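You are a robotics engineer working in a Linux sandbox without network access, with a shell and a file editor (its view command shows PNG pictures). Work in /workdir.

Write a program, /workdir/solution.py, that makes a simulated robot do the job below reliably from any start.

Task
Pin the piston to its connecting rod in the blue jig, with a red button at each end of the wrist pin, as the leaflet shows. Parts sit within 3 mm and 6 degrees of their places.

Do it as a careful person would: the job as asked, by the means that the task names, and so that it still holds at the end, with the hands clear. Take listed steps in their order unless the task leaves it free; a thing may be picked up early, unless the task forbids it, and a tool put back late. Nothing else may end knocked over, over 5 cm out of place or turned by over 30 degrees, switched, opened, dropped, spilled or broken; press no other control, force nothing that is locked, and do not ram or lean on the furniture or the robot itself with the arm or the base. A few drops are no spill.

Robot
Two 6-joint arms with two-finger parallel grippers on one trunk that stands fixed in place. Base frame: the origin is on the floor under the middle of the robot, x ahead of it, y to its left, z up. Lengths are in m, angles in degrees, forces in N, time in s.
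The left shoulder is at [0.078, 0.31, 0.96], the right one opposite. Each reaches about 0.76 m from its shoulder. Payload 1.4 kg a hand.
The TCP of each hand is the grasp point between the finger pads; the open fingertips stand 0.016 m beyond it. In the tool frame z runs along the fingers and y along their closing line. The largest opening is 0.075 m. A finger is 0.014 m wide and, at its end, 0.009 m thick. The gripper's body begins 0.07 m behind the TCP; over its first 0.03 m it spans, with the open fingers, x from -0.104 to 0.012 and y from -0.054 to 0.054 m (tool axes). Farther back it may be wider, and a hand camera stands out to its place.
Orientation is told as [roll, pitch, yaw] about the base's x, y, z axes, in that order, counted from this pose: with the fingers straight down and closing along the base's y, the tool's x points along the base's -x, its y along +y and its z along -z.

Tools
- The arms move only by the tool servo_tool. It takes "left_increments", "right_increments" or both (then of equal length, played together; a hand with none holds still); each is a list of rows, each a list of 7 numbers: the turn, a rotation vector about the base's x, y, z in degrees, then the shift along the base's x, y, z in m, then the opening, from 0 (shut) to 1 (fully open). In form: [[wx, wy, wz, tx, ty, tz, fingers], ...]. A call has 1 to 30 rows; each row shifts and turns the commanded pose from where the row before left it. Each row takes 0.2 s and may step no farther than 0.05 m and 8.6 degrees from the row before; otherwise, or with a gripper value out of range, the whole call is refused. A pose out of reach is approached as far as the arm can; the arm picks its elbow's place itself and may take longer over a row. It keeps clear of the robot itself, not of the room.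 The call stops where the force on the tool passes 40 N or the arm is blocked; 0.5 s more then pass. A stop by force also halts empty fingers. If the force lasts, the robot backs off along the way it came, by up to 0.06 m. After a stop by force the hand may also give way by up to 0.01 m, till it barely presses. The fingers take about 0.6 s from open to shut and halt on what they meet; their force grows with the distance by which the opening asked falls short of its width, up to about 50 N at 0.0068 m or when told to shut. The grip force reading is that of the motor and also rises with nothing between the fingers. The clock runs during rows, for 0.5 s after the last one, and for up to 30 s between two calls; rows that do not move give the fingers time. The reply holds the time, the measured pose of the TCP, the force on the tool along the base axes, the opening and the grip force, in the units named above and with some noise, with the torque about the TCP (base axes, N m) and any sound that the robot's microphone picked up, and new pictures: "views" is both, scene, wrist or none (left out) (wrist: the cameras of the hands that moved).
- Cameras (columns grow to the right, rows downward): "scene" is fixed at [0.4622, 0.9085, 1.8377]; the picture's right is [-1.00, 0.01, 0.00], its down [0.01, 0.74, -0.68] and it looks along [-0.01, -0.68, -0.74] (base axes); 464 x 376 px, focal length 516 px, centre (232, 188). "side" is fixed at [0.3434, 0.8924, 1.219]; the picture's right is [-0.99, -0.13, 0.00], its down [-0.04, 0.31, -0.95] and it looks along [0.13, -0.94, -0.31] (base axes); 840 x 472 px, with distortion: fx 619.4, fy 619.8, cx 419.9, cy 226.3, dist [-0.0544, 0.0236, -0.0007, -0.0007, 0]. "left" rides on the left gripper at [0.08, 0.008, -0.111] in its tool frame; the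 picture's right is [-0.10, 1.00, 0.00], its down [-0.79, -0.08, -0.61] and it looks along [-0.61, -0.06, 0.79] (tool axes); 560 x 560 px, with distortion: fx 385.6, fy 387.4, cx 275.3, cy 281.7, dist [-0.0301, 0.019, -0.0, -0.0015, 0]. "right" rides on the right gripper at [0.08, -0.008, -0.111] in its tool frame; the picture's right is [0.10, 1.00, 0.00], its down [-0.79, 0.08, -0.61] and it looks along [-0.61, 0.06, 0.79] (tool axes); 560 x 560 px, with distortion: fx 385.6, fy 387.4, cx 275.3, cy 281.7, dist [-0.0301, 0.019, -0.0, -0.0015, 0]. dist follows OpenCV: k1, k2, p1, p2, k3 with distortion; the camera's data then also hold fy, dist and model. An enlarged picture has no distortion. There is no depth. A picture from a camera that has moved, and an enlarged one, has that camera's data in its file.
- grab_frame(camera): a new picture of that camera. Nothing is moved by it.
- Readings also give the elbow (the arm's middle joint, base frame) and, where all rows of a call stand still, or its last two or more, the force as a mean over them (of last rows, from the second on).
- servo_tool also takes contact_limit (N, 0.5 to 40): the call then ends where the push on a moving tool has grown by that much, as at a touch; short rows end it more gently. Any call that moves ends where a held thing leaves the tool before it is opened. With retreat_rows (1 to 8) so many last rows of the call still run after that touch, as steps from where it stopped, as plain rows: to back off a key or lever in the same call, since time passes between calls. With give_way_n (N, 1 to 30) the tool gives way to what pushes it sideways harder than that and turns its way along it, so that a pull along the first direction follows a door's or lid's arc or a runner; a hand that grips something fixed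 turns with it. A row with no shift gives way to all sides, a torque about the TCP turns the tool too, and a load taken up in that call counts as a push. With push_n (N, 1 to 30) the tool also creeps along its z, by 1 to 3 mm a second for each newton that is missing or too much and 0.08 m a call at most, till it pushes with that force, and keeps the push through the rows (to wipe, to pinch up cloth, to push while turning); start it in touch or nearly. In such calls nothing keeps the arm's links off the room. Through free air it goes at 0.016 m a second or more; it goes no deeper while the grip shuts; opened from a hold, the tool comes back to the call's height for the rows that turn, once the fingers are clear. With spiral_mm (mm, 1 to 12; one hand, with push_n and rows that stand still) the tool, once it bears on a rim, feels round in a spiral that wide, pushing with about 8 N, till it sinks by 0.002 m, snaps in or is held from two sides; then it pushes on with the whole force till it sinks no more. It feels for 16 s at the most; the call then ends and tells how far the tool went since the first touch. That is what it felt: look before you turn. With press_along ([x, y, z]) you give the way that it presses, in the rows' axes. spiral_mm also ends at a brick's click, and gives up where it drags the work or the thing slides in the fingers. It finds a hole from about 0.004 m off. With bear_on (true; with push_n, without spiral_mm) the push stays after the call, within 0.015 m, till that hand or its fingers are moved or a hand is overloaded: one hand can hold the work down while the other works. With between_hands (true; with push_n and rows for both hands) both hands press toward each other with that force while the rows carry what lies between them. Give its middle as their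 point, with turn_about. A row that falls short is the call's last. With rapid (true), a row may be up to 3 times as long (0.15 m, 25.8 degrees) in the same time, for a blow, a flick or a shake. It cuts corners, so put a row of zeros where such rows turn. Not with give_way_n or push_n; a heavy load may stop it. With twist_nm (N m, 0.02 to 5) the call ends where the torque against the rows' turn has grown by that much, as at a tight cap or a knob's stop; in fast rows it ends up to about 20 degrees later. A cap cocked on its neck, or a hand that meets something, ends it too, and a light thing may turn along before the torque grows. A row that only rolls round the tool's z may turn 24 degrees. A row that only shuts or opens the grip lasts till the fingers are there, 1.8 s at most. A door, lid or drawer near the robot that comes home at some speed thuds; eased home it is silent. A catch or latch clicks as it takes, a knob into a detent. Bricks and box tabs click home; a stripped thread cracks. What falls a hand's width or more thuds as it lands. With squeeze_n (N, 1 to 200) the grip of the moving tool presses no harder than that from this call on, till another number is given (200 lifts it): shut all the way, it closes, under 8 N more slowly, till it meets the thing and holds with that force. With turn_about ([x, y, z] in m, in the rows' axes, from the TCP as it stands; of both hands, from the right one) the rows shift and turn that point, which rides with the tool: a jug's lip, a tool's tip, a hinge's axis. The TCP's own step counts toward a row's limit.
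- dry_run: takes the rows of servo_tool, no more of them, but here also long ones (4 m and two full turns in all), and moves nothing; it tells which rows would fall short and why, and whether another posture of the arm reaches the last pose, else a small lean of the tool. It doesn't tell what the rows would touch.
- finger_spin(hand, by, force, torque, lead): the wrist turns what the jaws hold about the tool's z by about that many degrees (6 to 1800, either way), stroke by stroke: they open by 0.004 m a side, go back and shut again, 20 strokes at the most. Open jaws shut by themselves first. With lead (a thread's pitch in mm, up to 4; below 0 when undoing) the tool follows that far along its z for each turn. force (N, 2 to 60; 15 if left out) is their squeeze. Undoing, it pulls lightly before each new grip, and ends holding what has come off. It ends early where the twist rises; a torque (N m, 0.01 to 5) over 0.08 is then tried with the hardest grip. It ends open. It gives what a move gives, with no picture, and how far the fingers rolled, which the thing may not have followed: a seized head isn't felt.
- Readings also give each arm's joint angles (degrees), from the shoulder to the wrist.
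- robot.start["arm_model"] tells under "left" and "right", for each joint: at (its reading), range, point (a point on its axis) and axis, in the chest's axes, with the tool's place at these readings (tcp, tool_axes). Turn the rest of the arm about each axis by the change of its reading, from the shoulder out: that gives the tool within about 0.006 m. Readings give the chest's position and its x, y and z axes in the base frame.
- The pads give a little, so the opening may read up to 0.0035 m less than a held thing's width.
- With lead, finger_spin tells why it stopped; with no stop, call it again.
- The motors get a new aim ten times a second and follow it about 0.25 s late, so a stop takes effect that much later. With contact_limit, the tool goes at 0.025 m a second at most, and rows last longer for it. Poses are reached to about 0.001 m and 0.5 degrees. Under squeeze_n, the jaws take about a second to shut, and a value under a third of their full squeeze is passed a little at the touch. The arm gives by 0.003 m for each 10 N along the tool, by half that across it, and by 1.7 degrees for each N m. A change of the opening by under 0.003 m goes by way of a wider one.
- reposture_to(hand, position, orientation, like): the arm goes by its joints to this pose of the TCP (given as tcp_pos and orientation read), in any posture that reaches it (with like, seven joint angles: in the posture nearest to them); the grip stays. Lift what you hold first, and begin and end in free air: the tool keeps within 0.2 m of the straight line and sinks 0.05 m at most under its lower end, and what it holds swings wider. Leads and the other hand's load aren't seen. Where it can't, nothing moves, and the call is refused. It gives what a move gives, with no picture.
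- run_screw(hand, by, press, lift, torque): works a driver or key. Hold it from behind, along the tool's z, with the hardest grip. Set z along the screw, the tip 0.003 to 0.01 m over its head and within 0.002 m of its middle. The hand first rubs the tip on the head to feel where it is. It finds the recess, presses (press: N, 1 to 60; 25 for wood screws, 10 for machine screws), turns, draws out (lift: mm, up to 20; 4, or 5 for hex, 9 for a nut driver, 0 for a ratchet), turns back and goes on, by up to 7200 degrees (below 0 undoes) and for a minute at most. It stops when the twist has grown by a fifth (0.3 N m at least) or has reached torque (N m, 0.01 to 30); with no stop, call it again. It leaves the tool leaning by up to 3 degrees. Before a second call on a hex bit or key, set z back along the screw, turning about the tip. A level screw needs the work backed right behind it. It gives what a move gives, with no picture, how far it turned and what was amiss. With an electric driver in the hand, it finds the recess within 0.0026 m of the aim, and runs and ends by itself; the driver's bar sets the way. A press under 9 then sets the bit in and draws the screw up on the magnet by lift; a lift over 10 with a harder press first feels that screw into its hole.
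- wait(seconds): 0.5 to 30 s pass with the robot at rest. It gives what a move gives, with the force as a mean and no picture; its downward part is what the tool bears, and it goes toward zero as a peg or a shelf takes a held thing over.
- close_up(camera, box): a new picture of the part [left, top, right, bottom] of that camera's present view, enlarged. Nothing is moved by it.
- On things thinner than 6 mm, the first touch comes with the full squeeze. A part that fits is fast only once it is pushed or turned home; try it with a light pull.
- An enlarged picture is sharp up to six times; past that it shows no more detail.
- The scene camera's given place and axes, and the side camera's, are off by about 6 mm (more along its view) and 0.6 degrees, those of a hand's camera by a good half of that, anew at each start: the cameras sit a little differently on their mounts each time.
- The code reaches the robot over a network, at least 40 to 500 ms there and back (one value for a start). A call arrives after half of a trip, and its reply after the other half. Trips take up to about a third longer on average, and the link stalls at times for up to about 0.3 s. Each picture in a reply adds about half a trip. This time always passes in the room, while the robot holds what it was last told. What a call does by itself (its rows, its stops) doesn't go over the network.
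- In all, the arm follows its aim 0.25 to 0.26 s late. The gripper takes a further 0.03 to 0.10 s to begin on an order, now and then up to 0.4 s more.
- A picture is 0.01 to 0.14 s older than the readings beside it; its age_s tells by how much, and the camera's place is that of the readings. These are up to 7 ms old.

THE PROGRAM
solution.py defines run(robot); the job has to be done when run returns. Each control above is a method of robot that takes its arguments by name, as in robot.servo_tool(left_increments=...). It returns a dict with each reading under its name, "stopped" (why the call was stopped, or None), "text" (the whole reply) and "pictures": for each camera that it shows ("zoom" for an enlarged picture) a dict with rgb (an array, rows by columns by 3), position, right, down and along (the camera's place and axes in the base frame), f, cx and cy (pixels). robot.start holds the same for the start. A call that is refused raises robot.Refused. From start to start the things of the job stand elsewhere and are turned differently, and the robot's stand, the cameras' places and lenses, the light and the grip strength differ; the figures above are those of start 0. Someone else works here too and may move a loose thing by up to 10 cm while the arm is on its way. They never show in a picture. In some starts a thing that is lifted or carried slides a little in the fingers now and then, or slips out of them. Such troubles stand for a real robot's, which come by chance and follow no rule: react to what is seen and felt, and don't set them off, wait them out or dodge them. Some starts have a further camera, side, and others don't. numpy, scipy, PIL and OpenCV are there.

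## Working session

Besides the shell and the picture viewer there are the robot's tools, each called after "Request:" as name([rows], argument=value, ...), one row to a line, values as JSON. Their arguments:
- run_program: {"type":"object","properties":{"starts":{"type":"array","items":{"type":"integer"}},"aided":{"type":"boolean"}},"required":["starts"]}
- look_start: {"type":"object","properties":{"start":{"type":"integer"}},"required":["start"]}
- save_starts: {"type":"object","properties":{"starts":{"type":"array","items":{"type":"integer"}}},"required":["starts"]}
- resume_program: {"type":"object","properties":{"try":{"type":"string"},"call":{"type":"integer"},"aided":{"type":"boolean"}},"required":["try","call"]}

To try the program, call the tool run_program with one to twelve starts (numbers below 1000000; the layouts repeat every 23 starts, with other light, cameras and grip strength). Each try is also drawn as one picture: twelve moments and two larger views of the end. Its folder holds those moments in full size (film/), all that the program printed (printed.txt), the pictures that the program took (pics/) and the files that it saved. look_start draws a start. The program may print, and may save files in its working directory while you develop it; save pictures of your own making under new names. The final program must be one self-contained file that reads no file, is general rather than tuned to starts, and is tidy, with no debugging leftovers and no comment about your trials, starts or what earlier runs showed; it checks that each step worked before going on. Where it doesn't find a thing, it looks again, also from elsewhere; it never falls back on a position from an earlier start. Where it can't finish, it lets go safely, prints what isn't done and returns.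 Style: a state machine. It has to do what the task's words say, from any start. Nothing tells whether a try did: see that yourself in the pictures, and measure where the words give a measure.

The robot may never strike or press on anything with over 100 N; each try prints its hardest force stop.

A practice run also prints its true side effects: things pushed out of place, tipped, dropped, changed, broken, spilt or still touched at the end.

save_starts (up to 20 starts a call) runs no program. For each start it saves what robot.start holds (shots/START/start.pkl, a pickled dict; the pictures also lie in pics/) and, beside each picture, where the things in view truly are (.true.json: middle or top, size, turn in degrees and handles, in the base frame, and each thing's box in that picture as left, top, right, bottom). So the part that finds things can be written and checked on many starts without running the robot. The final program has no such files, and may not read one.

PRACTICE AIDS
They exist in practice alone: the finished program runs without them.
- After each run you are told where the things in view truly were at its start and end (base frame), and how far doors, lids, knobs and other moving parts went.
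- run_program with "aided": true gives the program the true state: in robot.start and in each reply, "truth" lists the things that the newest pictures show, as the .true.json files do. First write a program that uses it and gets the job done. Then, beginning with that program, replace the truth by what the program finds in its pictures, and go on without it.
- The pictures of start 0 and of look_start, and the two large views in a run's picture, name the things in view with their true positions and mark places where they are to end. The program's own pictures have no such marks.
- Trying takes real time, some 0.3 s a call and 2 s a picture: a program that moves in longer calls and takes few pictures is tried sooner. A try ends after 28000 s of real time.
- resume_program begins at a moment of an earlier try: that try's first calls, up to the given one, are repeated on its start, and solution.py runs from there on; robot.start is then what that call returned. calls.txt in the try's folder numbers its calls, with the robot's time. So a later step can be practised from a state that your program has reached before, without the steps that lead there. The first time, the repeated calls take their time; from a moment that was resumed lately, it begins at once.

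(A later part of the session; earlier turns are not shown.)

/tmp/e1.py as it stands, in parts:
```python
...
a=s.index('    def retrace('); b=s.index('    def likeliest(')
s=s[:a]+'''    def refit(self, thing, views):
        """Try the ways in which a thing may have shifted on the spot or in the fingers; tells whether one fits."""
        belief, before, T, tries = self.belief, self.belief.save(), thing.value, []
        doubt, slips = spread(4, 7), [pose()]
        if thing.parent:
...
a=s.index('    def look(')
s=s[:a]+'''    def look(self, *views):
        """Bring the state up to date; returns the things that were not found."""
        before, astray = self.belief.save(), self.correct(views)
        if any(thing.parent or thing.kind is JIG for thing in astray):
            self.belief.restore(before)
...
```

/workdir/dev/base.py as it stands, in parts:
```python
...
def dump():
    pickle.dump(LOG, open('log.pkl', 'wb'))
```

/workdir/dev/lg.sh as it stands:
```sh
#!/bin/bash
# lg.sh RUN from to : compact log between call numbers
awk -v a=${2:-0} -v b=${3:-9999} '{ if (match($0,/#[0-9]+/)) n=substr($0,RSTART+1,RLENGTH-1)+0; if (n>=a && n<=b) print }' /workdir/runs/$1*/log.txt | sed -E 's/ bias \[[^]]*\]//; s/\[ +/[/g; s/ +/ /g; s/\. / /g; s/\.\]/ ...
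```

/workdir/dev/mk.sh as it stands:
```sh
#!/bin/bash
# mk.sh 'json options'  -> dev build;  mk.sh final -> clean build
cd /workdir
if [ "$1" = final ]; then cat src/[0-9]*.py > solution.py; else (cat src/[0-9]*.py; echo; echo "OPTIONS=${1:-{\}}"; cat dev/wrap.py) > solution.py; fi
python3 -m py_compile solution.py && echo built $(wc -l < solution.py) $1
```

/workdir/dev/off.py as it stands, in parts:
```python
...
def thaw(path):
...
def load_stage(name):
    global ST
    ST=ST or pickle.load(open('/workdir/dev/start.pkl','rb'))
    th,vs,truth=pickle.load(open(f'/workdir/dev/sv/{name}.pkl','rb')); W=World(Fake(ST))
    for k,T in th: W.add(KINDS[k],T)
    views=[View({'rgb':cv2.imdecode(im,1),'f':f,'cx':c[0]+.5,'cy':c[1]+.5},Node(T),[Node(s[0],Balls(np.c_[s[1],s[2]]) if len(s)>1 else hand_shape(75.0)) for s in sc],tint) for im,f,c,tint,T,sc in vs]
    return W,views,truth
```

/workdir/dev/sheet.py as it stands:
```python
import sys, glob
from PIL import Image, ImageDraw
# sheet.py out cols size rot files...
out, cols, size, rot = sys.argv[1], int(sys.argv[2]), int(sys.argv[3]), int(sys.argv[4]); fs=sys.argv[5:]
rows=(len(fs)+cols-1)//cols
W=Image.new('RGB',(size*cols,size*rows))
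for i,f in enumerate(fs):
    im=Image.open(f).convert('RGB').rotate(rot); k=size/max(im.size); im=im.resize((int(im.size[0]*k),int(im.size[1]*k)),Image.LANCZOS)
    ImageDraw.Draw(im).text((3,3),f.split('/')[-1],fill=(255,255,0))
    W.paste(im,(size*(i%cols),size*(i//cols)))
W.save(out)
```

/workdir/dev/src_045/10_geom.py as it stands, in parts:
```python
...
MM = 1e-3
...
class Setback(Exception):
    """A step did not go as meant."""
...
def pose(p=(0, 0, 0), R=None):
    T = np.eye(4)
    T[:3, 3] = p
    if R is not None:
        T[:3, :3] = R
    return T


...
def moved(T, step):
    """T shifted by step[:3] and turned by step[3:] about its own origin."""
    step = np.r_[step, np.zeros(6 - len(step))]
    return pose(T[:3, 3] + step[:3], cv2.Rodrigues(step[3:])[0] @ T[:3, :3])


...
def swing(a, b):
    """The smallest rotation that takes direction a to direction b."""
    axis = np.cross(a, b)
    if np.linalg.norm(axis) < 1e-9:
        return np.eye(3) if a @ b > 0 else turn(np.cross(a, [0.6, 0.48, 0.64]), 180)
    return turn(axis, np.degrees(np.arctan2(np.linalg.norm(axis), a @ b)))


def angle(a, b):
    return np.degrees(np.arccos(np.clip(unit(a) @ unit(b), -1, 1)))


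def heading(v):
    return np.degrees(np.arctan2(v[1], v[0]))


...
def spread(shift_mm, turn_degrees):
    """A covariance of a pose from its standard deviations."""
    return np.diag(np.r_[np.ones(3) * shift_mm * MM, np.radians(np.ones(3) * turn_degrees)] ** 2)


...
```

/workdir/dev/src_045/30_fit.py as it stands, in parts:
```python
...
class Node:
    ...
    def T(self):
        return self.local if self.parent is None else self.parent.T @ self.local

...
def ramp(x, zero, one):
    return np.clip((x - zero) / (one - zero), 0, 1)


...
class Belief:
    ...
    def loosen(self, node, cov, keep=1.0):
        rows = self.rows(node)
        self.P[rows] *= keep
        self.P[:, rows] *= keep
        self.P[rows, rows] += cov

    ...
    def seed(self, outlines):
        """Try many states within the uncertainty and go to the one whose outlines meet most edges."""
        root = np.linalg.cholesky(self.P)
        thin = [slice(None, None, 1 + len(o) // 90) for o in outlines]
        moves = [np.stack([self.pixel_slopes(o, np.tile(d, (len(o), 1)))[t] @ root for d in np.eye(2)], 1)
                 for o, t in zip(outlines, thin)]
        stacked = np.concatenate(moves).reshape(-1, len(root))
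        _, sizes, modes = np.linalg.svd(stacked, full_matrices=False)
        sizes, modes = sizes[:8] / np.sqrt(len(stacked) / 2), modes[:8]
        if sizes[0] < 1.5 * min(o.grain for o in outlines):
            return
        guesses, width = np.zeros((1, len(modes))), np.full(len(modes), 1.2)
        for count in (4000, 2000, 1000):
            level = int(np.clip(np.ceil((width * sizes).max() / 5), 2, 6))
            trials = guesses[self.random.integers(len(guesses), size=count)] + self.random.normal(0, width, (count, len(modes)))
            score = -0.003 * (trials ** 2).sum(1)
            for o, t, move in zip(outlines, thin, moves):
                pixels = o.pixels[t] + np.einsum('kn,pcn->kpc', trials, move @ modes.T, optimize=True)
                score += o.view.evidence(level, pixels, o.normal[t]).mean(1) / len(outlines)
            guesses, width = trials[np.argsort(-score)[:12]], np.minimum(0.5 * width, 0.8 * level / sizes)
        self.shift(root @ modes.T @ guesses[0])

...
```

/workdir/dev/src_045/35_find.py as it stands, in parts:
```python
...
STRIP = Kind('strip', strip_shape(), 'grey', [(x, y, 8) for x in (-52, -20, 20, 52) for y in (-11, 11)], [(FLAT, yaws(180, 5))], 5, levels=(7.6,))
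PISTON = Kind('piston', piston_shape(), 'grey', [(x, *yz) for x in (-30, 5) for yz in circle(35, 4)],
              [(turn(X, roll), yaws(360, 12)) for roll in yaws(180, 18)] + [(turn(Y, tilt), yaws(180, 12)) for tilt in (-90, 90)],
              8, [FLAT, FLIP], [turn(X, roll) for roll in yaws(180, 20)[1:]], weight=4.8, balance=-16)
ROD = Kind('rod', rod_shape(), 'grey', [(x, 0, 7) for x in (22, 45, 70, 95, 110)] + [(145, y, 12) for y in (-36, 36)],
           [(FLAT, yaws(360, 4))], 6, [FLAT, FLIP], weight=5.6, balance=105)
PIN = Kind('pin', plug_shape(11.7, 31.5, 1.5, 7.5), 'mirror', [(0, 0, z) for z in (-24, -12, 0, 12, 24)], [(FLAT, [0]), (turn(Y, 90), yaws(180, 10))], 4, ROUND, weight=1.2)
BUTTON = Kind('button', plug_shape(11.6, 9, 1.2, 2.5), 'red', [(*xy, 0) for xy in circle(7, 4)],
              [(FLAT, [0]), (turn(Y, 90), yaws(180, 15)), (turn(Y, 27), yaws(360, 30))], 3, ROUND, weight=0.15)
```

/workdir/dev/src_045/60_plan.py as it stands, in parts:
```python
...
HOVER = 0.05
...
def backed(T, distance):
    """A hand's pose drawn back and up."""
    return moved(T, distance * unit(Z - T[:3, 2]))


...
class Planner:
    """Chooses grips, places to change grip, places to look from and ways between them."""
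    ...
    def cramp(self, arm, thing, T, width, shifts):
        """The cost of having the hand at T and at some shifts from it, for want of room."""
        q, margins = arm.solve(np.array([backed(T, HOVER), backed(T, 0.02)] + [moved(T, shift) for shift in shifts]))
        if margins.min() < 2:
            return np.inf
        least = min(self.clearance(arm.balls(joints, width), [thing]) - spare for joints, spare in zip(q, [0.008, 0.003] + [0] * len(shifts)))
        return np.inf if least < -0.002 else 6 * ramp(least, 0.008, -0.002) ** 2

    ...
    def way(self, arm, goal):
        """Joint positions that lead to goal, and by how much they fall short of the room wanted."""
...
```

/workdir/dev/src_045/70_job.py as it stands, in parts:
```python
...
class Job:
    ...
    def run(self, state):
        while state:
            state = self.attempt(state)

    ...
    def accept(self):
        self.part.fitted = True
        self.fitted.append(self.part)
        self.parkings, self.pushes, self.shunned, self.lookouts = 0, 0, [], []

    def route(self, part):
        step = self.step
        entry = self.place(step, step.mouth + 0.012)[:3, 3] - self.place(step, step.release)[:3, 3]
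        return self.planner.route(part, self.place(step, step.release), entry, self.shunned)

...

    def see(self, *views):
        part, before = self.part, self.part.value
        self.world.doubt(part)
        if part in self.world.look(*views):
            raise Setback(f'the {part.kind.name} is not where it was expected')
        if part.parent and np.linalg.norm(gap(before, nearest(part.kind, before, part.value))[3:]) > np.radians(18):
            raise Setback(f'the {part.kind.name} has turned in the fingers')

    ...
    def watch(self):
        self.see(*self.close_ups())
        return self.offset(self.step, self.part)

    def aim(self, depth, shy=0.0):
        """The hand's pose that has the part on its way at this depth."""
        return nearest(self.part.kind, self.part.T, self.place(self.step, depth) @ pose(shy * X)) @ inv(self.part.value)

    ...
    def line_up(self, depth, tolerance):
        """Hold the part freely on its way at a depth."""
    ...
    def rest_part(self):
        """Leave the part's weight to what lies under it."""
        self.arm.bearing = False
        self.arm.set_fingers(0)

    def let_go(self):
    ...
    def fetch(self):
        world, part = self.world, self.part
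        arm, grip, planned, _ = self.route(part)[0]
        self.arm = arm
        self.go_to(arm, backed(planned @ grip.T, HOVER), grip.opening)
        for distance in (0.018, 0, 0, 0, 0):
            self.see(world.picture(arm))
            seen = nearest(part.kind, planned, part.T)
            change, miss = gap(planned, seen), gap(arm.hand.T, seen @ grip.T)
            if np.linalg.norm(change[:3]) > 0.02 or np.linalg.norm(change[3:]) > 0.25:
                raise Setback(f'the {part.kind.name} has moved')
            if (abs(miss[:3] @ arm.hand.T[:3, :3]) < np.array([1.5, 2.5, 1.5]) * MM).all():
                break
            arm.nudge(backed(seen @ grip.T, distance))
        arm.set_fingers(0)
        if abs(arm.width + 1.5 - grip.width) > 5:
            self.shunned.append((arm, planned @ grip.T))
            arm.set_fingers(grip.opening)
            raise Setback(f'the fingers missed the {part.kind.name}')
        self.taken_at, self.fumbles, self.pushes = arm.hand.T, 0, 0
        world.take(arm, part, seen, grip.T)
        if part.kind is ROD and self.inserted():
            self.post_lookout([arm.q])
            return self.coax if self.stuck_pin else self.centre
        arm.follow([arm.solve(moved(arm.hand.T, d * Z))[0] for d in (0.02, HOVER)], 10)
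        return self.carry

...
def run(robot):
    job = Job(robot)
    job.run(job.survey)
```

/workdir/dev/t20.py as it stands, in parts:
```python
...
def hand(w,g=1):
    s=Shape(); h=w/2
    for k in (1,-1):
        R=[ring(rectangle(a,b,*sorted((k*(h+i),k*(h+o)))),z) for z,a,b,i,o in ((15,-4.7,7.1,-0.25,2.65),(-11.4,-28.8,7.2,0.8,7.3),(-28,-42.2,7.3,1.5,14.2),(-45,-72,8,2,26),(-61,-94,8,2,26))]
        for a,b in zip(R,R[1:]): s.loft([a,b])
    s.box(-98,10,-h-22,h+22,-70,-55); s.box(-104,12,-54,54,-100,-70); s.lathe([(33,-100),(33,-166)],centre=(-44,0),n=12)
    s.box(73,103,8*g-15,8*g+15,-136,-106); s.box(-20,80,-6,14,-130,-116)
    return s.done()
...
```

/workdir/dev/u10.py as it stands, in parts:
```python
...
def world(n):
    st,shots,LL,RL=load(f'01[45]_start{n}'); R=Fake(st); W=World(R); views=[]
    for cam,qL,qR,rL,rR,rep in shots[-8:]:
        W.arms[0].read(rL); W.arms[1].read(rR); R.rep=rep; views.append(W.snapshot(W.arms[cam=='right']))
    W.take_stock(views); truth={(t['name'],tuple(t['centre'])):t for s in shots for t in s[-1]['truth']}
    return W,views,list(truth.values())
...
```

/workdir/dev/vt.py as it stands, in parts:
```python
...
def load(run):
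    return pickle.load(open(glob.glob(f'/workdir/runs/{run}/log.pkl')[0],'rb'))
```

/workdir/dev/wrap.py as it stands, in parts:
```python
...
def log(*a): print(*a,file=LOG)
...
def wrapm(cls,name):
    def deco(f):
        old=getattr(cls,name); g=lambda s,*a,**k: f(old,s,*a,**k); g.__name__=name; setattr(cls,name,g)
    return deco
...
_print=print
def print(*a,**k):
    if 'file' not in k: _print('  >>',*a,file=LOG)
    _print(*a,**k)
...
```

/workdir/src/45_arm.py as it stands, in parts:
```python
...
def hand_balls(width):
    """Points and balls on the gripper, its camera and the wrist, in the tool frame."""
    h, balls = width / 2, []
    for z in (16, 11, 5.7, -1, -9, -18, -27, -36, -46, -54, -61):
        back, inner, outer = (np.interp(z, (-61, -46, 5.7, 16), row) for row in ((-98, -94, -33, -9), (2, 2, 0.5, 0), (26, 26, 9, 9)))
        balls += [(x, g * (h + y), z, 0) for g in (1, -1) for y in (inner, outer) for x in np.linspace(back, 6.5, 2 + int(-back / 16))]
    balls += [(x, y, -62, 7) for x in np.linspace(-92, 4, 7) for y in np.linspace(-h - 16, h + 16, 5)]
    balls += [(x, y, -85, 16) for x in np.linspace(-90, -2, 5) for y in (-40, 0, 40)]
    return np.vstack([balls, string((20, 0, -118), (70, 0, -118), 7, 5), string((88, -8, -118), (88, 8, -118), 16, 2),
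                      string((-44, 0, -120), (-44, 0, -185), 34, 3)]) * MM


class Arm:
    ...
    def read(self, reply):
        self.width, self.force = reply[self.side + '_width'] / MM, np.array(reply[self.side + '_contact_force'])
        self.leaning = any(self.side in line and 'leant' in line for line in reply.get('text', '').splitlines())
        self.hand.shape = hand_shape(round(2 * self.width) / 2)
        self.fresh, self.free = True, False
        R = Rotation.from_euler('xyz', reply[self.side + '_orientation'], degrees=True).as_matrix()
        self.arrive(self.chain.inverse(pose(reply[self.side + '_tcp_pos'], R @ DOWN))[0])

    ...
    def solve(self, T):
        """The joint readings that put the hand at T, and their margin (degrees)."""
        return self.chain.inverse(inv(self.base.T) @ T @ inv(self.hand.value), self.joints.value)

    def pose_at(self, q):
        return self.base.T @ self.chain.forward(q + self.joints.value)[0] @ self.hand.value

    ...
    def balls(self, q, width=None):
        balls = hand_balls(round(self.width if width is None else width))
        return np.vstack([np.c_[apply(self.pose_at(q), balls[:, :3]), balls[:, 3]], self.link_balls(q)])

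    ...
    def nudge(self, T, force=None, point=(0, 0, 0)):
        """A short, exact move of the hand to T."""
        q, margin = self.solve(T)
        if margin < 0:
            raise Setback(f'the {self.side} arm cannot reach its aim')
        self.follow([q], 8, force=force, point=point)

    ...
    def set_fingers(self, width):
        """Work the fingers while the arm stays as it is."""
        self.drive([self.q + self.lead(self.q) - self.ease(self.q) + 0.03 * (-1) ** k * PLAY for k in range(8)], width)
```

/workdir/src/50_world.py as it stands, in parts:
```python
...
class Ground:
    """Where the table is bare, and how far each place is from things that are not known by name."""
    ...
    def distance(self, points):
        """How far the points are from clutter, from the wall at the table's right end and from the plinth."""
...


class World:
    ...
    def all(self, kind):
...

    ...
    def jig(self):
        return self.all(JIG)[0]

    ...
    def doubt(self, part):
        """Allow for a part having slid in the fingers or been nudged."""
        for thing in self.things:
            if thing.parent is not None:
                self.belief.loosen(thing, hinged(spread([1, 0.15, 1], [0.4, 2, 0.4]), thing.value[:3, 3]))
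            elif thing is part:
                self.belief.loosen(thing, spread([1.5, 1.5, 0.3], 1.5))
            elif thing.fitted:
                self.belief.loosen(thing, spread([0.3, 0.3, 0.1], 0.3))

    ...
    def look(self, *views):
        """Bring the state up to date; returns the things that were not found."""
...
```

View /workdir/runs/046_start250/film.png

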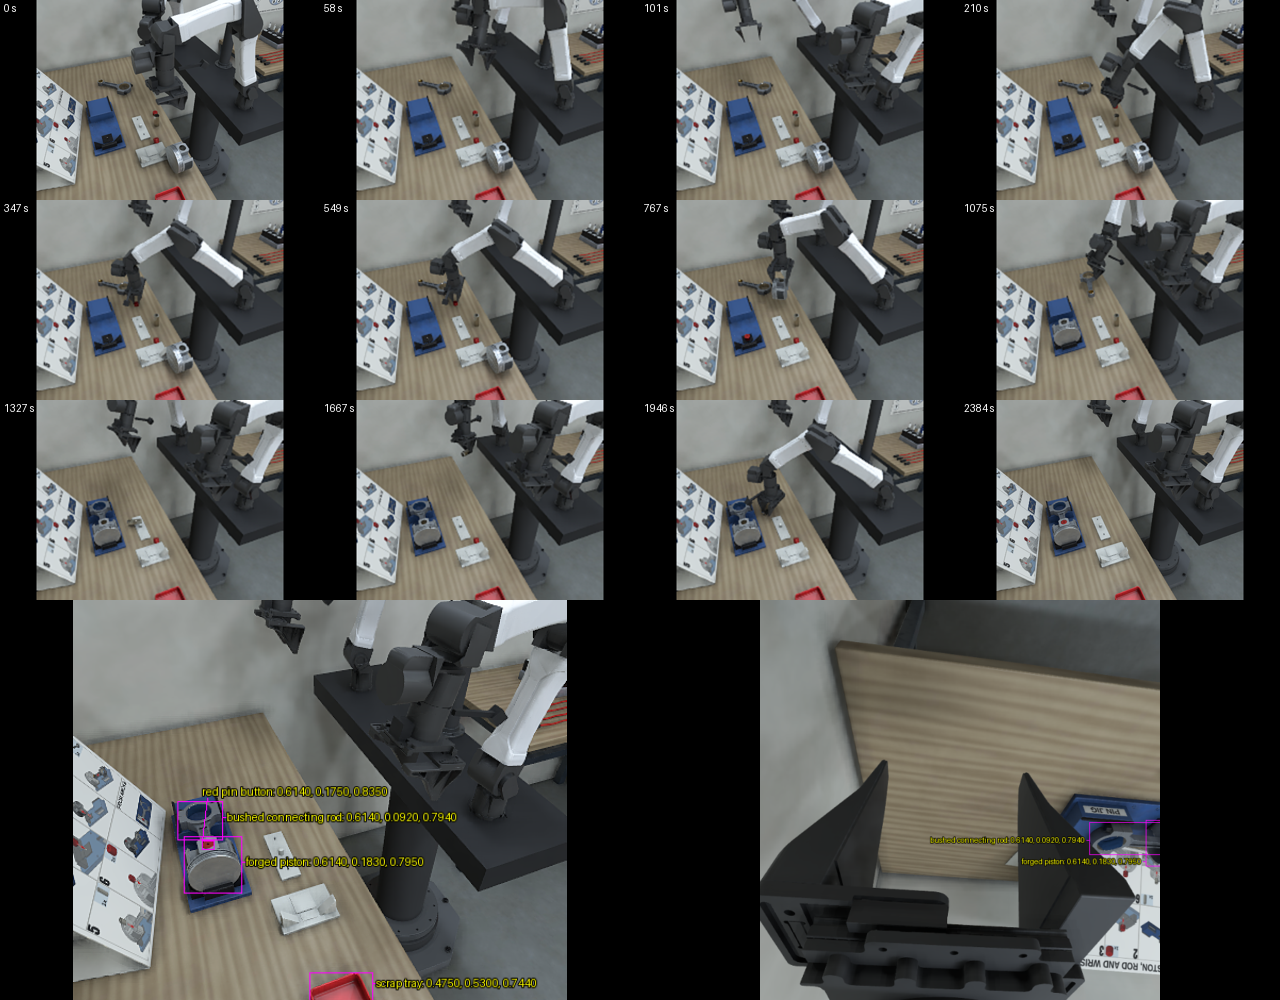

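```bash
cd /workdir; export OMP_NUM_THREADS=1; W=200 dev/lg.sh 046_start250 378 449 | grep -v "way\|route" | head -90; ls runs/046_start250/lk_{38,39,40,41,42,44}*.pkl | xargs -n1 basename | tr '\n' ' '
```

```text
 move #378 r want [-28.5 26.8 10.6] left [-2.2 0.4 -1.2] 0.8d F [1 0.1 0.8] w74.4
 stock 30s jig [596.1 173.7 729.4] up0; strip [446.2 155.6 731.5] up1; rod [595.2 173.7 792.9] up0; piston [595.4 173.8 793.4] up0; cradle [448.1 300.7 730.2] up0; button [595.5 173.9 753.7] up0; butt
== choose #378 t=1378 cpu=283 step 3
== fetch #378 t=1378 cpu=283 step 3
 move #381 r want [199.9 444.8 -205.9] left [-4.6 2.2 4.8] 1.2d F [-0.1 -0.3 0.2] w38.8
 look #382 0.5s str0.74/0.8 cra0.73/0.8 but0.75/1.0 pin0.75/1.0 
 move #383 r want [0.6 13.1 -21.9] left [-1.7 0 0.3] 0.2d F [0.3 0.1 0.2] w38.8
 look #384 0.7s str0.68/0.7 cra0.72/0.8 but0.73/1.0 pin0.77/1.0 
 move #386 r want [-0.5 4.7 -17.4] left [-2.5 0.7 -15.2] 0.7d F [-4.7 -3.3 4.4] w38.8
 >> Setback: the right arm has met something.
== recover #386 t=1438 cpu=302 step 3
 move #387 r want [-2.2 -8.5 33.9] left [-0.2 0 1.5] 0.2d F [0.7 0.4 0.4] w38.8
== choose #387 t=1443 cpu=302 step 3
== fetch #387 t=1443 cpu=302 step 3
 move #388 r want [-3.5 -2.9 0.8] left [-0.3 0.3 -0.5] 0.3d F [-0.4 -1 -0.4] w38.8
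 look #389 0.5s str0.73/0.9 cra0.75/0.9 but0.75/1.0 pin0.75/1.0 
 move #390 r want [3 6.7 -32 ] left [-0.4 1.7 -0.7] 0.3d F [0.3 0.6 -0.2] w38.8
 look #391 0.4s str0.67/0.7 cra0.72/0.7 but0.74/1.0 pin0.77/1.0 
 move #392 r want [0 5.5 -17.5] left [-0.1 1.8 -13.6] 0.6d F [-3.8 -4 5.6] w38.8
 look #393 0.6s str0.67/0.7 cra0.72/0.7 but0.73/1.0 pin0.78/1.0 
 move #394 r want [-2 3.3 -15.4] left [-1.7 2.1 -14.9] 0.8d F [-3.2 -3.7 5.9] w38.8
 look #395 0.6s str0.67/0.7 cra0.72/0.7 but0.76/1.0 pin0.78/1.0 
 move #396 r want [-1.9 3.3 -15.3] left [-2.3 2.8 -13.9] 0.9d F [-4.6 -5.2 5.1] w38.8
 look #397 0.6s str0.68/0.7 cra0.72/0.7 but0.72/1.0 pin0.78/1.0 
 move #398 r want [-1.8 3.3 -15.3] left [-1.3 2 -14.5] 0.9d F [-2.8 -3 6.1] w38.8
 >> Setback: the fingers missed the pin.
== recover #400 t=1496 cpu=321 step 3
 move #401 r want [-2.3 -8.4 33.9] left [0.2 1.5 -0.6] 0.1d F [0.3 0.7 -0.9] w39.1
== choose #401 t=1502 cpu=321 step 3
== fetch #401 t=1502 cpu=321 step 3
 move #404 r want [-206.8 -443.4 202.1] left [0.6 1.7 -1 ] 0.9d F [-0.2 -0.6 -0.7] w74.9
 move #406 l want [179.3 -190.5 -209 ] left [1.8 0.1 1.1] 0.3d F [-0.8 0.7 0.4] w38.9
 look #407 0.7s jig0.72/0.6 str0.52/0.9 rod0.75/0.4 pis0.69/0.4 pin0.71/0.9 
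 move #409 l want [17.9 -0.5 -28.6] left [0.8 -1.2 1.2] 0.7d F [-2 -0.2 2.6] w38.9
 look #410 0.7s jig0.80/0.5 str0.75/0.9 rod0.79/0.3 pis0.73/0.2 pin0.73/1.0 
 !! 411 stopped in row 13 (left hand): the force on the tool passed its limit at 40 N (the readings are from after the stop); the commanded pose is now the measured one None
 TEXT 411 stopped in row 13 (left hand): the force on the tool passed its limit at 40 N (the readings are from after the stop); the commanded pose is now the measured one
 move #412 l want [9.9 -2.5 -16.8] left [10.7 -3.2 -16 ] 1.2d F [-0.8 0.4 1.8] w38.9
 >> Setback: the left arm was stopped: stopped in row 13 (left hand): the force on the tool passed its limit at 40 N (the readings are from after the stop); the commanded pose is now the measured one.
== recover #412 t=1550 cpu=327 step 3
 move #413 l want [-12 3.7 32.7] left [-0.5 0 5 ] 0.4d F [-1 1.2 0.3] w38.9
== choose #413 t=1556 cpu=327 step 3
== fetch #413 t=1556 cpu=327 step 3
 move #415 l want [-180.7 185.8 211.1] left [3.3 -1.5 0.8] 0.5d F [-0.6 -0.4 -0.6] w75.0
 move #418 r want [243.4 439.6 -206.4] left [3.8 1.5 7 ] 0.9d F [-1.7 -0.5 -0.6] w38.9
 look #419 0.7s jig0.80/0.1 str0.70/0.6 pis0.82/0.1 cra0.73/0.9 but0.77/0.7 pin0.75/1.0 
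 move #420 r want [2.4 11.3 -24.5] left [0.7 0.1 0.6] 0.3d F [0.7 0 -0.5] w38.9
 look #421 0.8s jig0.79/0.1 str0.67/0.5 pis0.82/0.1 cra0.70/0.9 but0.74/0.4 pin0.78/1.0 
 move #422 r want [0.7 3.9 -16.4] left [-2.4 0.2 -1 ] 0.2d F [1.5 2.3 -0.7] w38.9
 look #423 0.7s str0.59/0.3 pis0.80/0.1 cra0.69/0.8 but0.86/0.1 pin0.78/1.0 
 move #425 r want [0 0 50] left [2.2 1.6 2.3] 0.6d F [0.6 0.6 -1.5] w22.3
== carry #425 t=1626 cpu=347 step 3
 look #426 0.8s jig0.85/0.1 str0.62/0.5 pis0.79/0.2 cra0.74/1.0 but0.77/0.9 pin0.82/0.7 
== park #426 t=1626 cpu=362 step 3
 move #432 r want [-78.9 -141.5 -0.8] left [1.7 0.8 -1 ] 0.9d F [-1.9 -1.8 -1.2] w22.3
 look #433 0.9s jig0.84/0.1 str0.71/0.7 cra0.74/0.1 but0.76/0.2 pin0.81/0.7 
 move #435 r want [0.3 -2.5 -35 ] left [-0.9 -0.2 -0.8] 0.3d F [1.9 1.3 -1.4] w22.3
 look #436 0.6s jig0.82/0.1 str0.78/0.3 pin0.79/0.7 
 move #437 r want [-1.6 1.5 -11.6] left [0.2 1.3 -1.3] 0.3d F [-0.5 -0.6 -1.1] w22.3
 move #438 r want [0 0 0] left [2 1.3 6.2] 0.4d F [-1.5 -1.3 -1.1] push [0 0 -2] w22.3
 move #441 r want [-1.3 0 50 ] left [0.2 -1 0.3] 0.2d F [-2.2 -1 -0.8] w34.0
 look #442 0.6s jig0.82/0.1 str0.79/0.4 cra0.70/0.1 but0.77/0.4 pin0.72/1.0 
== fetch #442 t=1709 cpu=368 step 3
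 move #445 r want [-158.3 -308.9 209.2] left [-1.3 -0.7 -3.5] 0.5d F [0.8 0.5 -0.7] w74.8
 move #448 l want [150.4 -359.2 -213.8] left [2.5 -0.4 1.8] 0.3d F [0.4 -0.2 -0.7] w38.9
 look #449 2.6s str0.86/0.1 pin0.09/1.0 LOST ['pin']
 >> Setback: the pin is not where it was expected.
== recover #449 t=1744 cpu=375 step 3
lk_382.pkl lk_384.pkl lk_389.pkl lk_391.pkl lk_393.pkl lk_395.pkl lk_397.pkl lk_407.pkl lk_410.pkl lk_419.pkl lk_421.pkl lk_423.pkl lk_426.pkl lk_442.pkl lk_449.pkl 
```

```bash
cd /workdir; export OMP_NUM_THREADS=1; R=runs/046_start250; python3 dev/sheet.py pics/a.png 3 460 0 $R/v384_0.jpg $R/v393_0.jpg $R/v407_0.jpg $R/v410_0.jpg $R/v419_0.jpg $R/v442_0.jpg; cat > dev/g8.py <<'E'
exec(open('/workdir/dev/off.py').read())
for p in sys.argv[1:]:
    job,views=thaw(p); W=job.world; part=job.part; W.look(*views); a=job.arm
    b=a.balls(a.q); pt,r=b[:,:3],b[:,3]
    print(p[-12:],'part',(part.p*1e3).round(0),part.T[:3,2].round(2),'hand',(a.hand.p*1e3).round(0),a.hand.T[:3,2].round(2),a.hand.T[:3,1].round(2),{t.kind.name:round(1e3*(t.distance(pt)-r).min()) for t in W.things},'strip',(W.all(STRIP)[0].p*1e3).round(0),round(heading(W.all(STRIP)[0].T[:3,0])))
E
timeout 200 python3 dev/g8.py $R/lk_{382,384,391,393,397,407,410,419,423,442}.pkl
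```

```text
0/lk_382.pkl part [463. 128. 748.] [ 0.97 -0.25 -0.01] hand [443. 110. 796.] [ 0.13  0.44 -0.89] [-0.23 -0.86 -0.46] {'jig': 78, 'strip': 25, 'rod': 78, 'piston': 68, 'cradle': 116, 'button': 109, 'pin': 29} strip [446. 156. 731.] 89
0/lk_384.pkl part [463. 128. 747.] [ 0.97 -0.25 -0.01] hand [445. 123. 774.] [ 0.12  0.48 -0.87] [-0.22 -0.84 -0.49] {'jig': 69, 'strip': 1, 'rod': 52, 'piston': 65, 'cradle': 105, 'button': 92, 'pin': 7} strip [446. 156. 731.] 89
0/lk_391.pkl part [463. 129. 747.] [ 0.97 -0.25 -0.01] hand [444. 123. 773.] [ 0.1   0.47 -0.87] [-0.22 -0.85 -0.48] {'jig': 69, 'strip': 1, 'rod': 51, 'piston': 66, 'cradle': 105, 'button': 93, 'pin': 8} strip [446. 156. 731.] 89
0/lk_393.pkl part [463. 129. 747.] [ 0.97 -0.25 -0.01] hand [446. 125. 771.] [ 0.11  0.47 -0.88] [-0.23 -0.85 -0.48] {'jig': 68, 'strip': 0, 'rod': 50, 'piston': 64, 'cradle': 101, 'button': 90, 'pin': 5} strip [446. 156. 731.] 89
0/lk_397.pkl part [463. 129. 747.] [ 0.97 -0.25 -0.01] hand [446. 125. 771.] [ 0.12  0.47 -0.88] [-0.23 -0.85 -0.48] {'jig': 67, 'strip': 0, 'rod': 50, 'piston': 64, 'cradle': 101, 'button': 90, 'pin': 5} strip [446. 156. 731.] 89
0/lk_407.pkl part [465. 130. 747.] [ 0.97 -0.25  0.01] hand [414. 140. 799.] [ 0.68 -0.2  -0.71] [ 0.24  0.97 -0.04] {'jig': 87, 'strip': 32, 'rod': 105, 'piston': 75, 'cradle': 81, 'button': 82, 'pin': 29} strip [446. 156. 731.] 89
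0/lk_410.pkl part [469. 130. 748.] [ 0.96 -0.26 -0.03] hand [433. 140. 772.] [ 0.66 -0.21 -0.72] [ 0.25  0.97 -0.05] {'jig': 67, 'strip': 1, 'rod': 90, 'piston': 57, 'cradle': 72, 'button': 68, 'pin': 8} strip [446. 156. 731.] 89
0/lk_419.pkl part [467. 131. 748.] [ 0.97 -0.25 -0.01] hand [480. 106. 798.] [ 0.09  0.47 -0.88] [-0.25 -0.84 -0.47] {'jig': 52, 'strip': 31, 'rod': 60, 'piston': 39, 'cradle': 121, 'button': 122, 'pin': 29} strip [446. 156. 731.] 89
0/lk_423.pkl part [467. 131. 748.] [ 0.97 -0.25 -0.01] hand [485. 122. 758.] [ 0.12  0.47 -0.87] [-0.22 -0.84 -0.49] {'jig': 36, 'strip': -2, 'rod': 35, 'piston': 38, 'cradle': 105, 'button': 95, 'pin': 7} strip [446. 156. 731.] 89
0/lk_442.pkl part [418. -10. 738.] [-0.86 -0.52 -0.02] hand [398. -21. 801.] [ 0.06 -0.   -1.  ] [-0.52  0.86 -0.03] {'jig': 56, 'strip': 65, 'rod': 50, 'piston': 80, 'cradle': 191, 'button': 204, 'pin': 38} strip [446. 155. 731.] 89
```

View /workdir/pics/a.png

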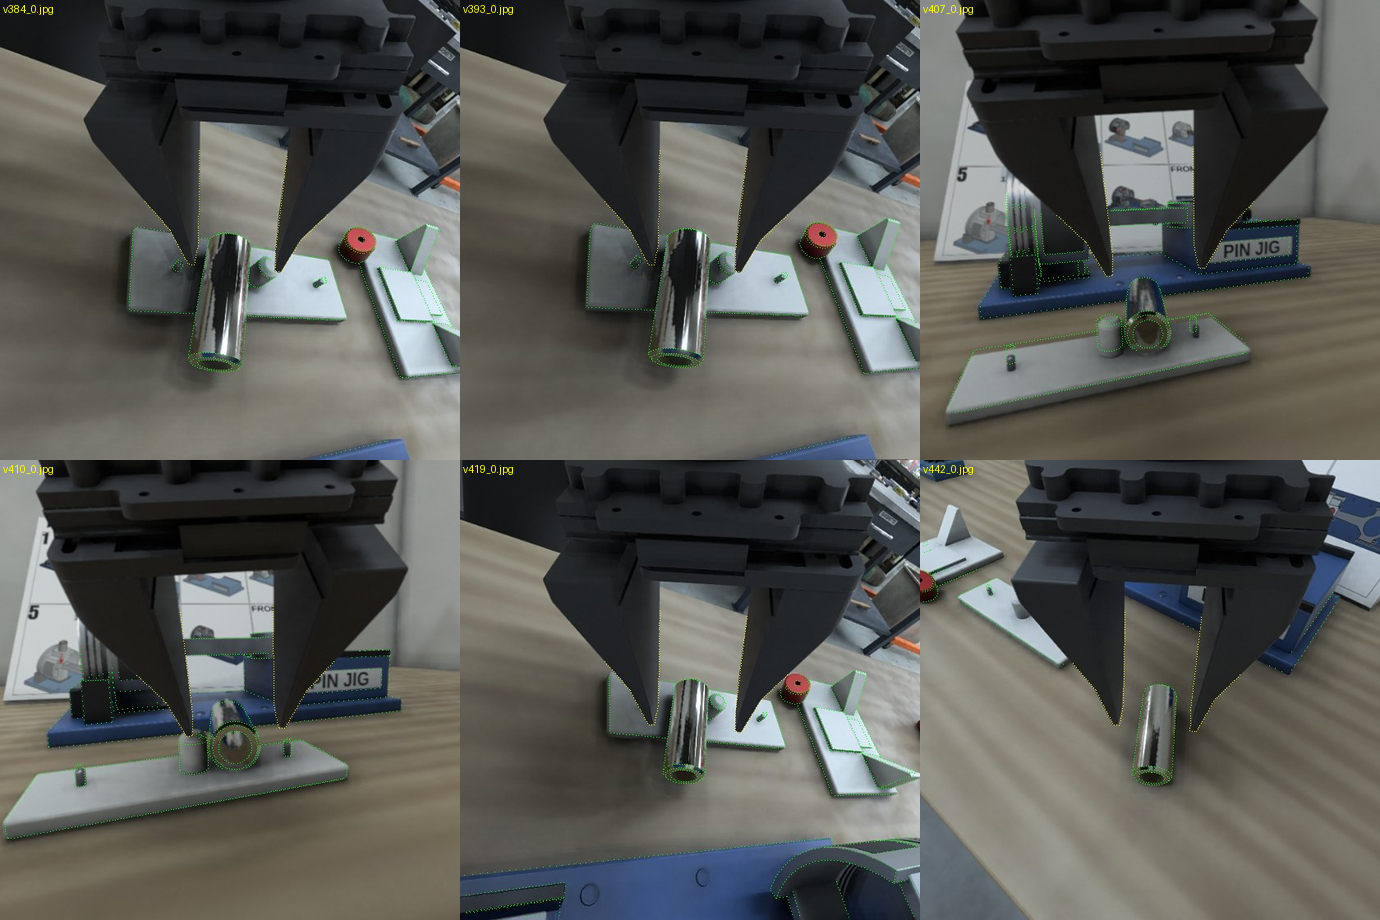

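```bash
cd /workdir; export OMP_NUM_THREADS=1; cp -r src dev/src_046; python3 - <<'E'
import sys; sys.path.insert(0,'dev'); from ed import sub
sub('src/30_fit.py',
"""        _, sizes, modes = np.linalg.svd(stacked, full_matrices=False)
        sizes, modes = sizes[:8] / np.sqrt(len(stacked) / 2), modes[:8]
""","""        powers, modes = np.linalg.eigh(stacked.T @ stacked / (len(stacked) / 2))
        sizes, modes = np.sqrt(np.maximum(powers[::-1][:8], 1e-12)), modes.T[::-1][:8]
""",
"""        self.P[rows] *= keep
""","""        self.P[rows] *= np.reshape(keep, (-1, 1))
""")
sub('src/45_arm.py',"2 + int(-back / 16))]","3 + int(-back / 16))]")
sub('src/50_world.py',
"""            elif thing is part:
""","""            elif thing is part and thing.kind is PIN and abs(thing.T[2, 2]) > 0.98:  # more surely upright than its rims can show
                thing.value = pose(thing.p, swing(thing.T[:3, 2], np.sign(thing.T[2, 2]) * Z) @ thing.T[:3, :3])
                self.belief.loosen(thing, spread([1.5, 1.5, 0.3], 0.3), keep=(1, 1, 1, 0, 0, 0))
            elif thing is part:
""")
sub('src/60_plan.py',
"""        q, margins = arm.solve(np.array([backed(T, HOVER), backed(T, 0.02)] + [moved(T, shift) for shift in shifts]))
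""","""        q, margins = arm.solve(np.array([backed(T, d) for d in (HOVER, 0.02, 0.01)] + [moved(T, shift) for shift in shifts]))
""",
"zip(q, [0.008, 0.003] + [0] * len(shifts)))","zip(q, [0.008, 0.003, 0, 0, 0]))",
"else 6 * ramp(least, 0.008, -0.002) ** 2","else 6 * ramp(least, 0.008, -0.002) ** 2 + 6 * ramp(margins[3], 14, 2) ** 2")
sub('src/70_job.py',
"""            arm.nudge(backed(seen @ grip.T, distance))
        arm.set_fingers(0)
        if abs(arm.width + 1.5 - grip.width) > 5:
            self.shunned.append((arm, planned @ grip.T))
            arm.set_fingers(grip.opening)
""","""            self.approach(backed(seen @ grip.T, distance))
        arm.set_fingers(0)
        if abs(arm.width + 1.5 - grip.width) > 5:
            self.shunned.append((arm, planned @ grip.T))
            arm.set_fingers(grip.opening)
""",
"""    def see(self, *views):
""","""    def approach(self, T):
        \"\"\"Bring the open fingers to T, and shun that grip if something is in their way.\"\"\"
        arm = self.arm
        self.shunned.append((arm, T))
        arm.nudge(T)
        if arm.touching and arm.hand.p[2] > T[2, 3] + 0.007:
            raise Setback(f'the {arm.side} fingers have landed on something')
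        self.shunned.pop()

    def see(self, *views):
""")
E
cat > dev/g9.py <<'E'
exec(open('/workdir/dev/off.py').read())
def tell(T):
    z=T[:3,2]; return '%.0f%s'%(angle(z,-Z),'' if T[2,0]<0 else 'h')
for a in sys.argv[1:]:
    W,views,_=load_stage(a); W.ground=Ground(views,W.things); P=Planner(W); J=W.jig.T; B=sorted(W.all(BUTTON),key=lambda b:-abs(b.T[2,2]))
    print('L%2d'%(int(a.lstrip('r'))%23),end=' ')
    for things,z,entry,dz in ((B[:1],24,21*Z,0),(W.all(PISTON),64.8,30*Z,0),(W.all(ROD),64.8,48*X,0),(W.all(PIN),64.5,52*Z,42),(B[1:],105,17*Z,13.5)):
        if not things: continue
        th=things[0]; e=J[:3,:3]@entry*MM
        try:
            legs=P.route(th,J@pose((z+dz)*MM*Z),e); ar,g,A,Bp=legs[-1]
            print(th.kind.name[:3],'|'.join(f'{a.side[0]}{g.width:.0f} {tell(A@g.T)}>{tell(Bp@g.T)}' for a,g,A,Bp in legs),'m%.0f'%ar.solve(moved(Bp@g.T,e))[1],end='; ')
        except Setback as x: print(th.kind.name,x,end='; ')
        th.value=J@pose(z*MM*Z)
    print(flush=True)
E
cat dev/v.py | head -12
(timeout 570 python3 dev/g9.py 92 93 94 95 96 97 98 99 100 101 102 103 > /tmp/new_a.txt 2>&1 &) ; timeout 570 python3 dev/g9.py 104 105 106 107 108 109 110 111 112 113 114 r215 > /tmp/new_b.txt 2>&1; sleep 15; cat /tmp/new_a.txt /tmp/new_b.txt
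```

```text
import pickle, glob, json, sys, time, os
from PIL import Image
for _f in sorted(glob.glob('/workdir/src/[0-9]*.py')):
    exec(compile(open(_f).read(), _f, 'exec'))
np.set_printoptions(precision=3, suppress=True, linewidth=170)
U6=np.array([1e3,1e3,1e3,57.3,57.3,57.3])
def campose(pic):
    return pose(pic['position'],square_up(np.c_[pic['right'],pic['down'],pic['along']]))
def draw(view, bodies, screens=(), k=1.0, col=(0,255,0), crop=None, im=None):
    if im is None: im=cv2.resize(view.rgb,None,fx=k,fy=k,interpolation=cv2.INTER_CUBIC)
    for b in bodies:
        o=Outline(view,b,screens,1500)
L 0 but r23 47>45 m16; pis r57 44>20|l57 50>50 m27; rod r25 0h>0h|r50 30>30 m38; pin l23 45>45 m14; but l23 48>45 m22; 
L 1 but l23 38>35 m23; pis l57 10h>10h|l57 40>40 m27; rod r25 10>10|r50 35>35 m30; pin l23 45>45 m29; but l23 41>35 m15; 
L 2 but l23 49>45 m21; pis l57 30h>60|r57 60>60 m19; rod r50 30>30 m35; pin l23 45>45 m16; but l23 20>45 m21; 
L 3 but l23 24>25 m19; pis l57 45>30h|l57 30>30 m22; rod r25 0>0h|r50 35>35 m60; pin l23 35>35 m15; but l23 34>35 m30; 
L 4 but l23 39>35 m22; pis l57 29>30 m6; rod r50 30>30 m37; pin l23 45>45 m28; but l23 41>35 m13; 
L 5 but l23 26>25 m21; pis l38 20h>70|l57 30>30 m23; rod r50 35>35 m59; pin r23 1>0h|r23 25h>65 m46; but l23 39>35 m31; 
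L 6 but r23 52>55 m49; pis l57 14>20|r57 50>50 m23; rod r50 36>35 m66; pin l23 35>35 m12; but r23 3>0|r23 25h>65 m60; 
L 7 but l23 13>15 m16; pis l57 20>20 m20; rod r50 35>35 m37; pin l23 25>25 m15; but l23 47>45h m14; 
L12 but l23 26>25 m25; pis l57 40>20h|l57 30>30 m28; rod r50 30>30 m36; pin l23 35>35 m29; but l23 29>25 m15; 
L13 but r23 48>45 m54; pis l38 50>40h|l57 30>30 m27; rod r25 20>20 m23; pin r23 35>35 m21; but l23 30>25 m17; 
L14 but l23 35>35 m20; pis l57 41>40 m25; rod r50 36>35 m27; pin l23 45>45 m21; but l23 46>45 m26; 
L15 but l23 39>35 m29; pis l57 20>20|r57 50>50 m22; rod r50 30>30 m58; pin l23 35>35 m15; but l23 40>35 m20; 
L16 but l23 38>35 m21; pis l57 30>40 m23; rod r50 31>30 m39; pin l23 46>45 m27; but l23 24h>65 m33; 
L17 but l23 27>25 m27; pis l57 21>20 m13; rod r50 31>30 m40; pin l23 25>25 m12; but l23 30>25 m18; 
L18 but l23 27>25 m25; pis l57 20>30 m30; rod r25 0>0h|r50 35>35 m50; pin l23 34>35 m30; but l23 23>25 m16; 
L19 but r23 26>25 m23; pis r38 50>40h m8; rod r23 0>0h m14; pin r23 35>35 m23; but r23 27>25 m19; 
L20 but l23 27>25 m18; pis l57 3h>0h|l57 30>30 m22; rod r25 1h>0h|r50 35>35 m25; pin l23 35>35 m20; but l23 6>35 m26; 
L21 but l23 40>35 m20; pis l57 10h>0h|l57 40>40 m23; rod r25 30>30|r50 35>35 m29; pin l23 46>45 m19; but l23 50>45 m30; 
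L22 but l23 18>15 m22; pis l57 10>0h|l57 10>10 m17; rod r50 35>35 m54; pin l23 15>15 m14; but l23 11>15 m18; 
L 8 but l23 19>15 m16; pis l57 31h>60|l57 20>20 m19; rod r25 30>30 m22; pin l23 25>25 m14; but l23 16>35 m37; 
```

```bash
cd /workdir; cat /tmp/new_a.txt | tail -4; cat > dev/s25.py <<'E'
# test harness: lets a part fall on its way to the jig, or leaves the rod off centre
import fcntl
with open('/workdir/dev/ticket.txt','r+') as f:
    fcntl.flock(f,fcntl.LOCK_EX); todo=json.load(f); MODE=todo.pop(0); f.seek(0); f.truncate(); json.dump(todo,f)
log('MODE',MODE); _print('test',MODE)
PENDING=[True]; INP=[False]
@wrapm(Job,'present')
def _(old,J):
    INP[0]=True
    try: return old(J)
    finally: INP[0]=False
@wrapm(Job,'go')
def _(old,J,arm,q,opening=None):
    if not (MODE[0]=='drop' and PENDING[0] and INP[0] and arm.held and len(J.fitted)==MODE[1]): return old(J,arm,q,opening)
    PENDING[0]=False
    follow=arm.follow
    def cut(st,*a,**k):
        del arm.follow
        st=np.array([arm.q,*st]); path=np.vstack([np.linspace(x,y,30) for x,y in zip(st,st[1:])])
        d=np.array([np.linalg.norm((arm.pose_at(x)[:3,3]-arm.pose_at(q)[:3,3])[:2]) for x in path])
        i=len(path)-1 if MODE[2]==0 else int(np.flatnonzero(d>MODE[2]).max(initial=0))
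        follow(list(path[1:i+1:5])+[path[i]],*a,**k)
        log('  DROP at',arm.held.p*1e3)
        arm.bearing=False
        try: arm.set_fingers(min(arm.width+25,75))
        except Setback: pass
        J.world.robot.wait(seconds=1)
        raise Setback('test drop')
    arm.follow=cut
    return old(J,arm,q,opening)
@wrapm(Job,'check')
def _(old,J):
    if MODE[0]=='off' and PENDING[0] and len(J.fitted)==2:
        PENDING[0]=False; J.accept(); return J.choose
    return old(J)
@wrapm(Job,'centre')
def _(old,J):
    if not (MODE[0]=='off' and PENDING[0]): return old(J)
    J.line_up(0,1.1*MM); J.arm.nudge(moved(J.aim(0),J.world.jig.T[:3,:3]@np.array([*MODE[1],0])*MM)); J.rest_part(); J.watch(); J.let_go(); return J.check
JOB.run(JOB.survey)
E
echo '[["drop",2,0],["drop",2,0.06],["drop",2,0.12],["drop",1,0],["drop",1,0.06],["drop",3,0],["drop",3,0.06],["drop",4,0],["drop",0,0],["drop",4,0.04],["off",[3,0]],["off",[1,2.5]]]' > dev/ticket.txt
dev/mk.sh '{"minutes":150,"script":"/workdir/dev/s25.py"}'
```

```text
L 7 but l23 13>15 m16; pis l57 20>20 m20; rod r50 35>35 m37; pin l23 25>25 m15; but l23 47>45h m14; 
L 8 but l23 18>15 m16; pis l57 40h>50|l57 20>20 m19; rod r25 30>30 m22; pin l23 25>25 m18; but l23 17>35 m28; 
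L 9 but l23 48>45 m22; pis l57 50>50 m22; rod r50 30>30 m34; pin l23 45>45 m12; but l23 49>45 m17; 
L10 but r23 45>45 m33; pis l38 30h>60|l57 40>40 m25; rod r50 35>35 m66; pin l23 35>35 m12; but l23 39>35 m18; 
built 2292 {"minutes":150,"script":"/workdir/dev/s25.py"}
```

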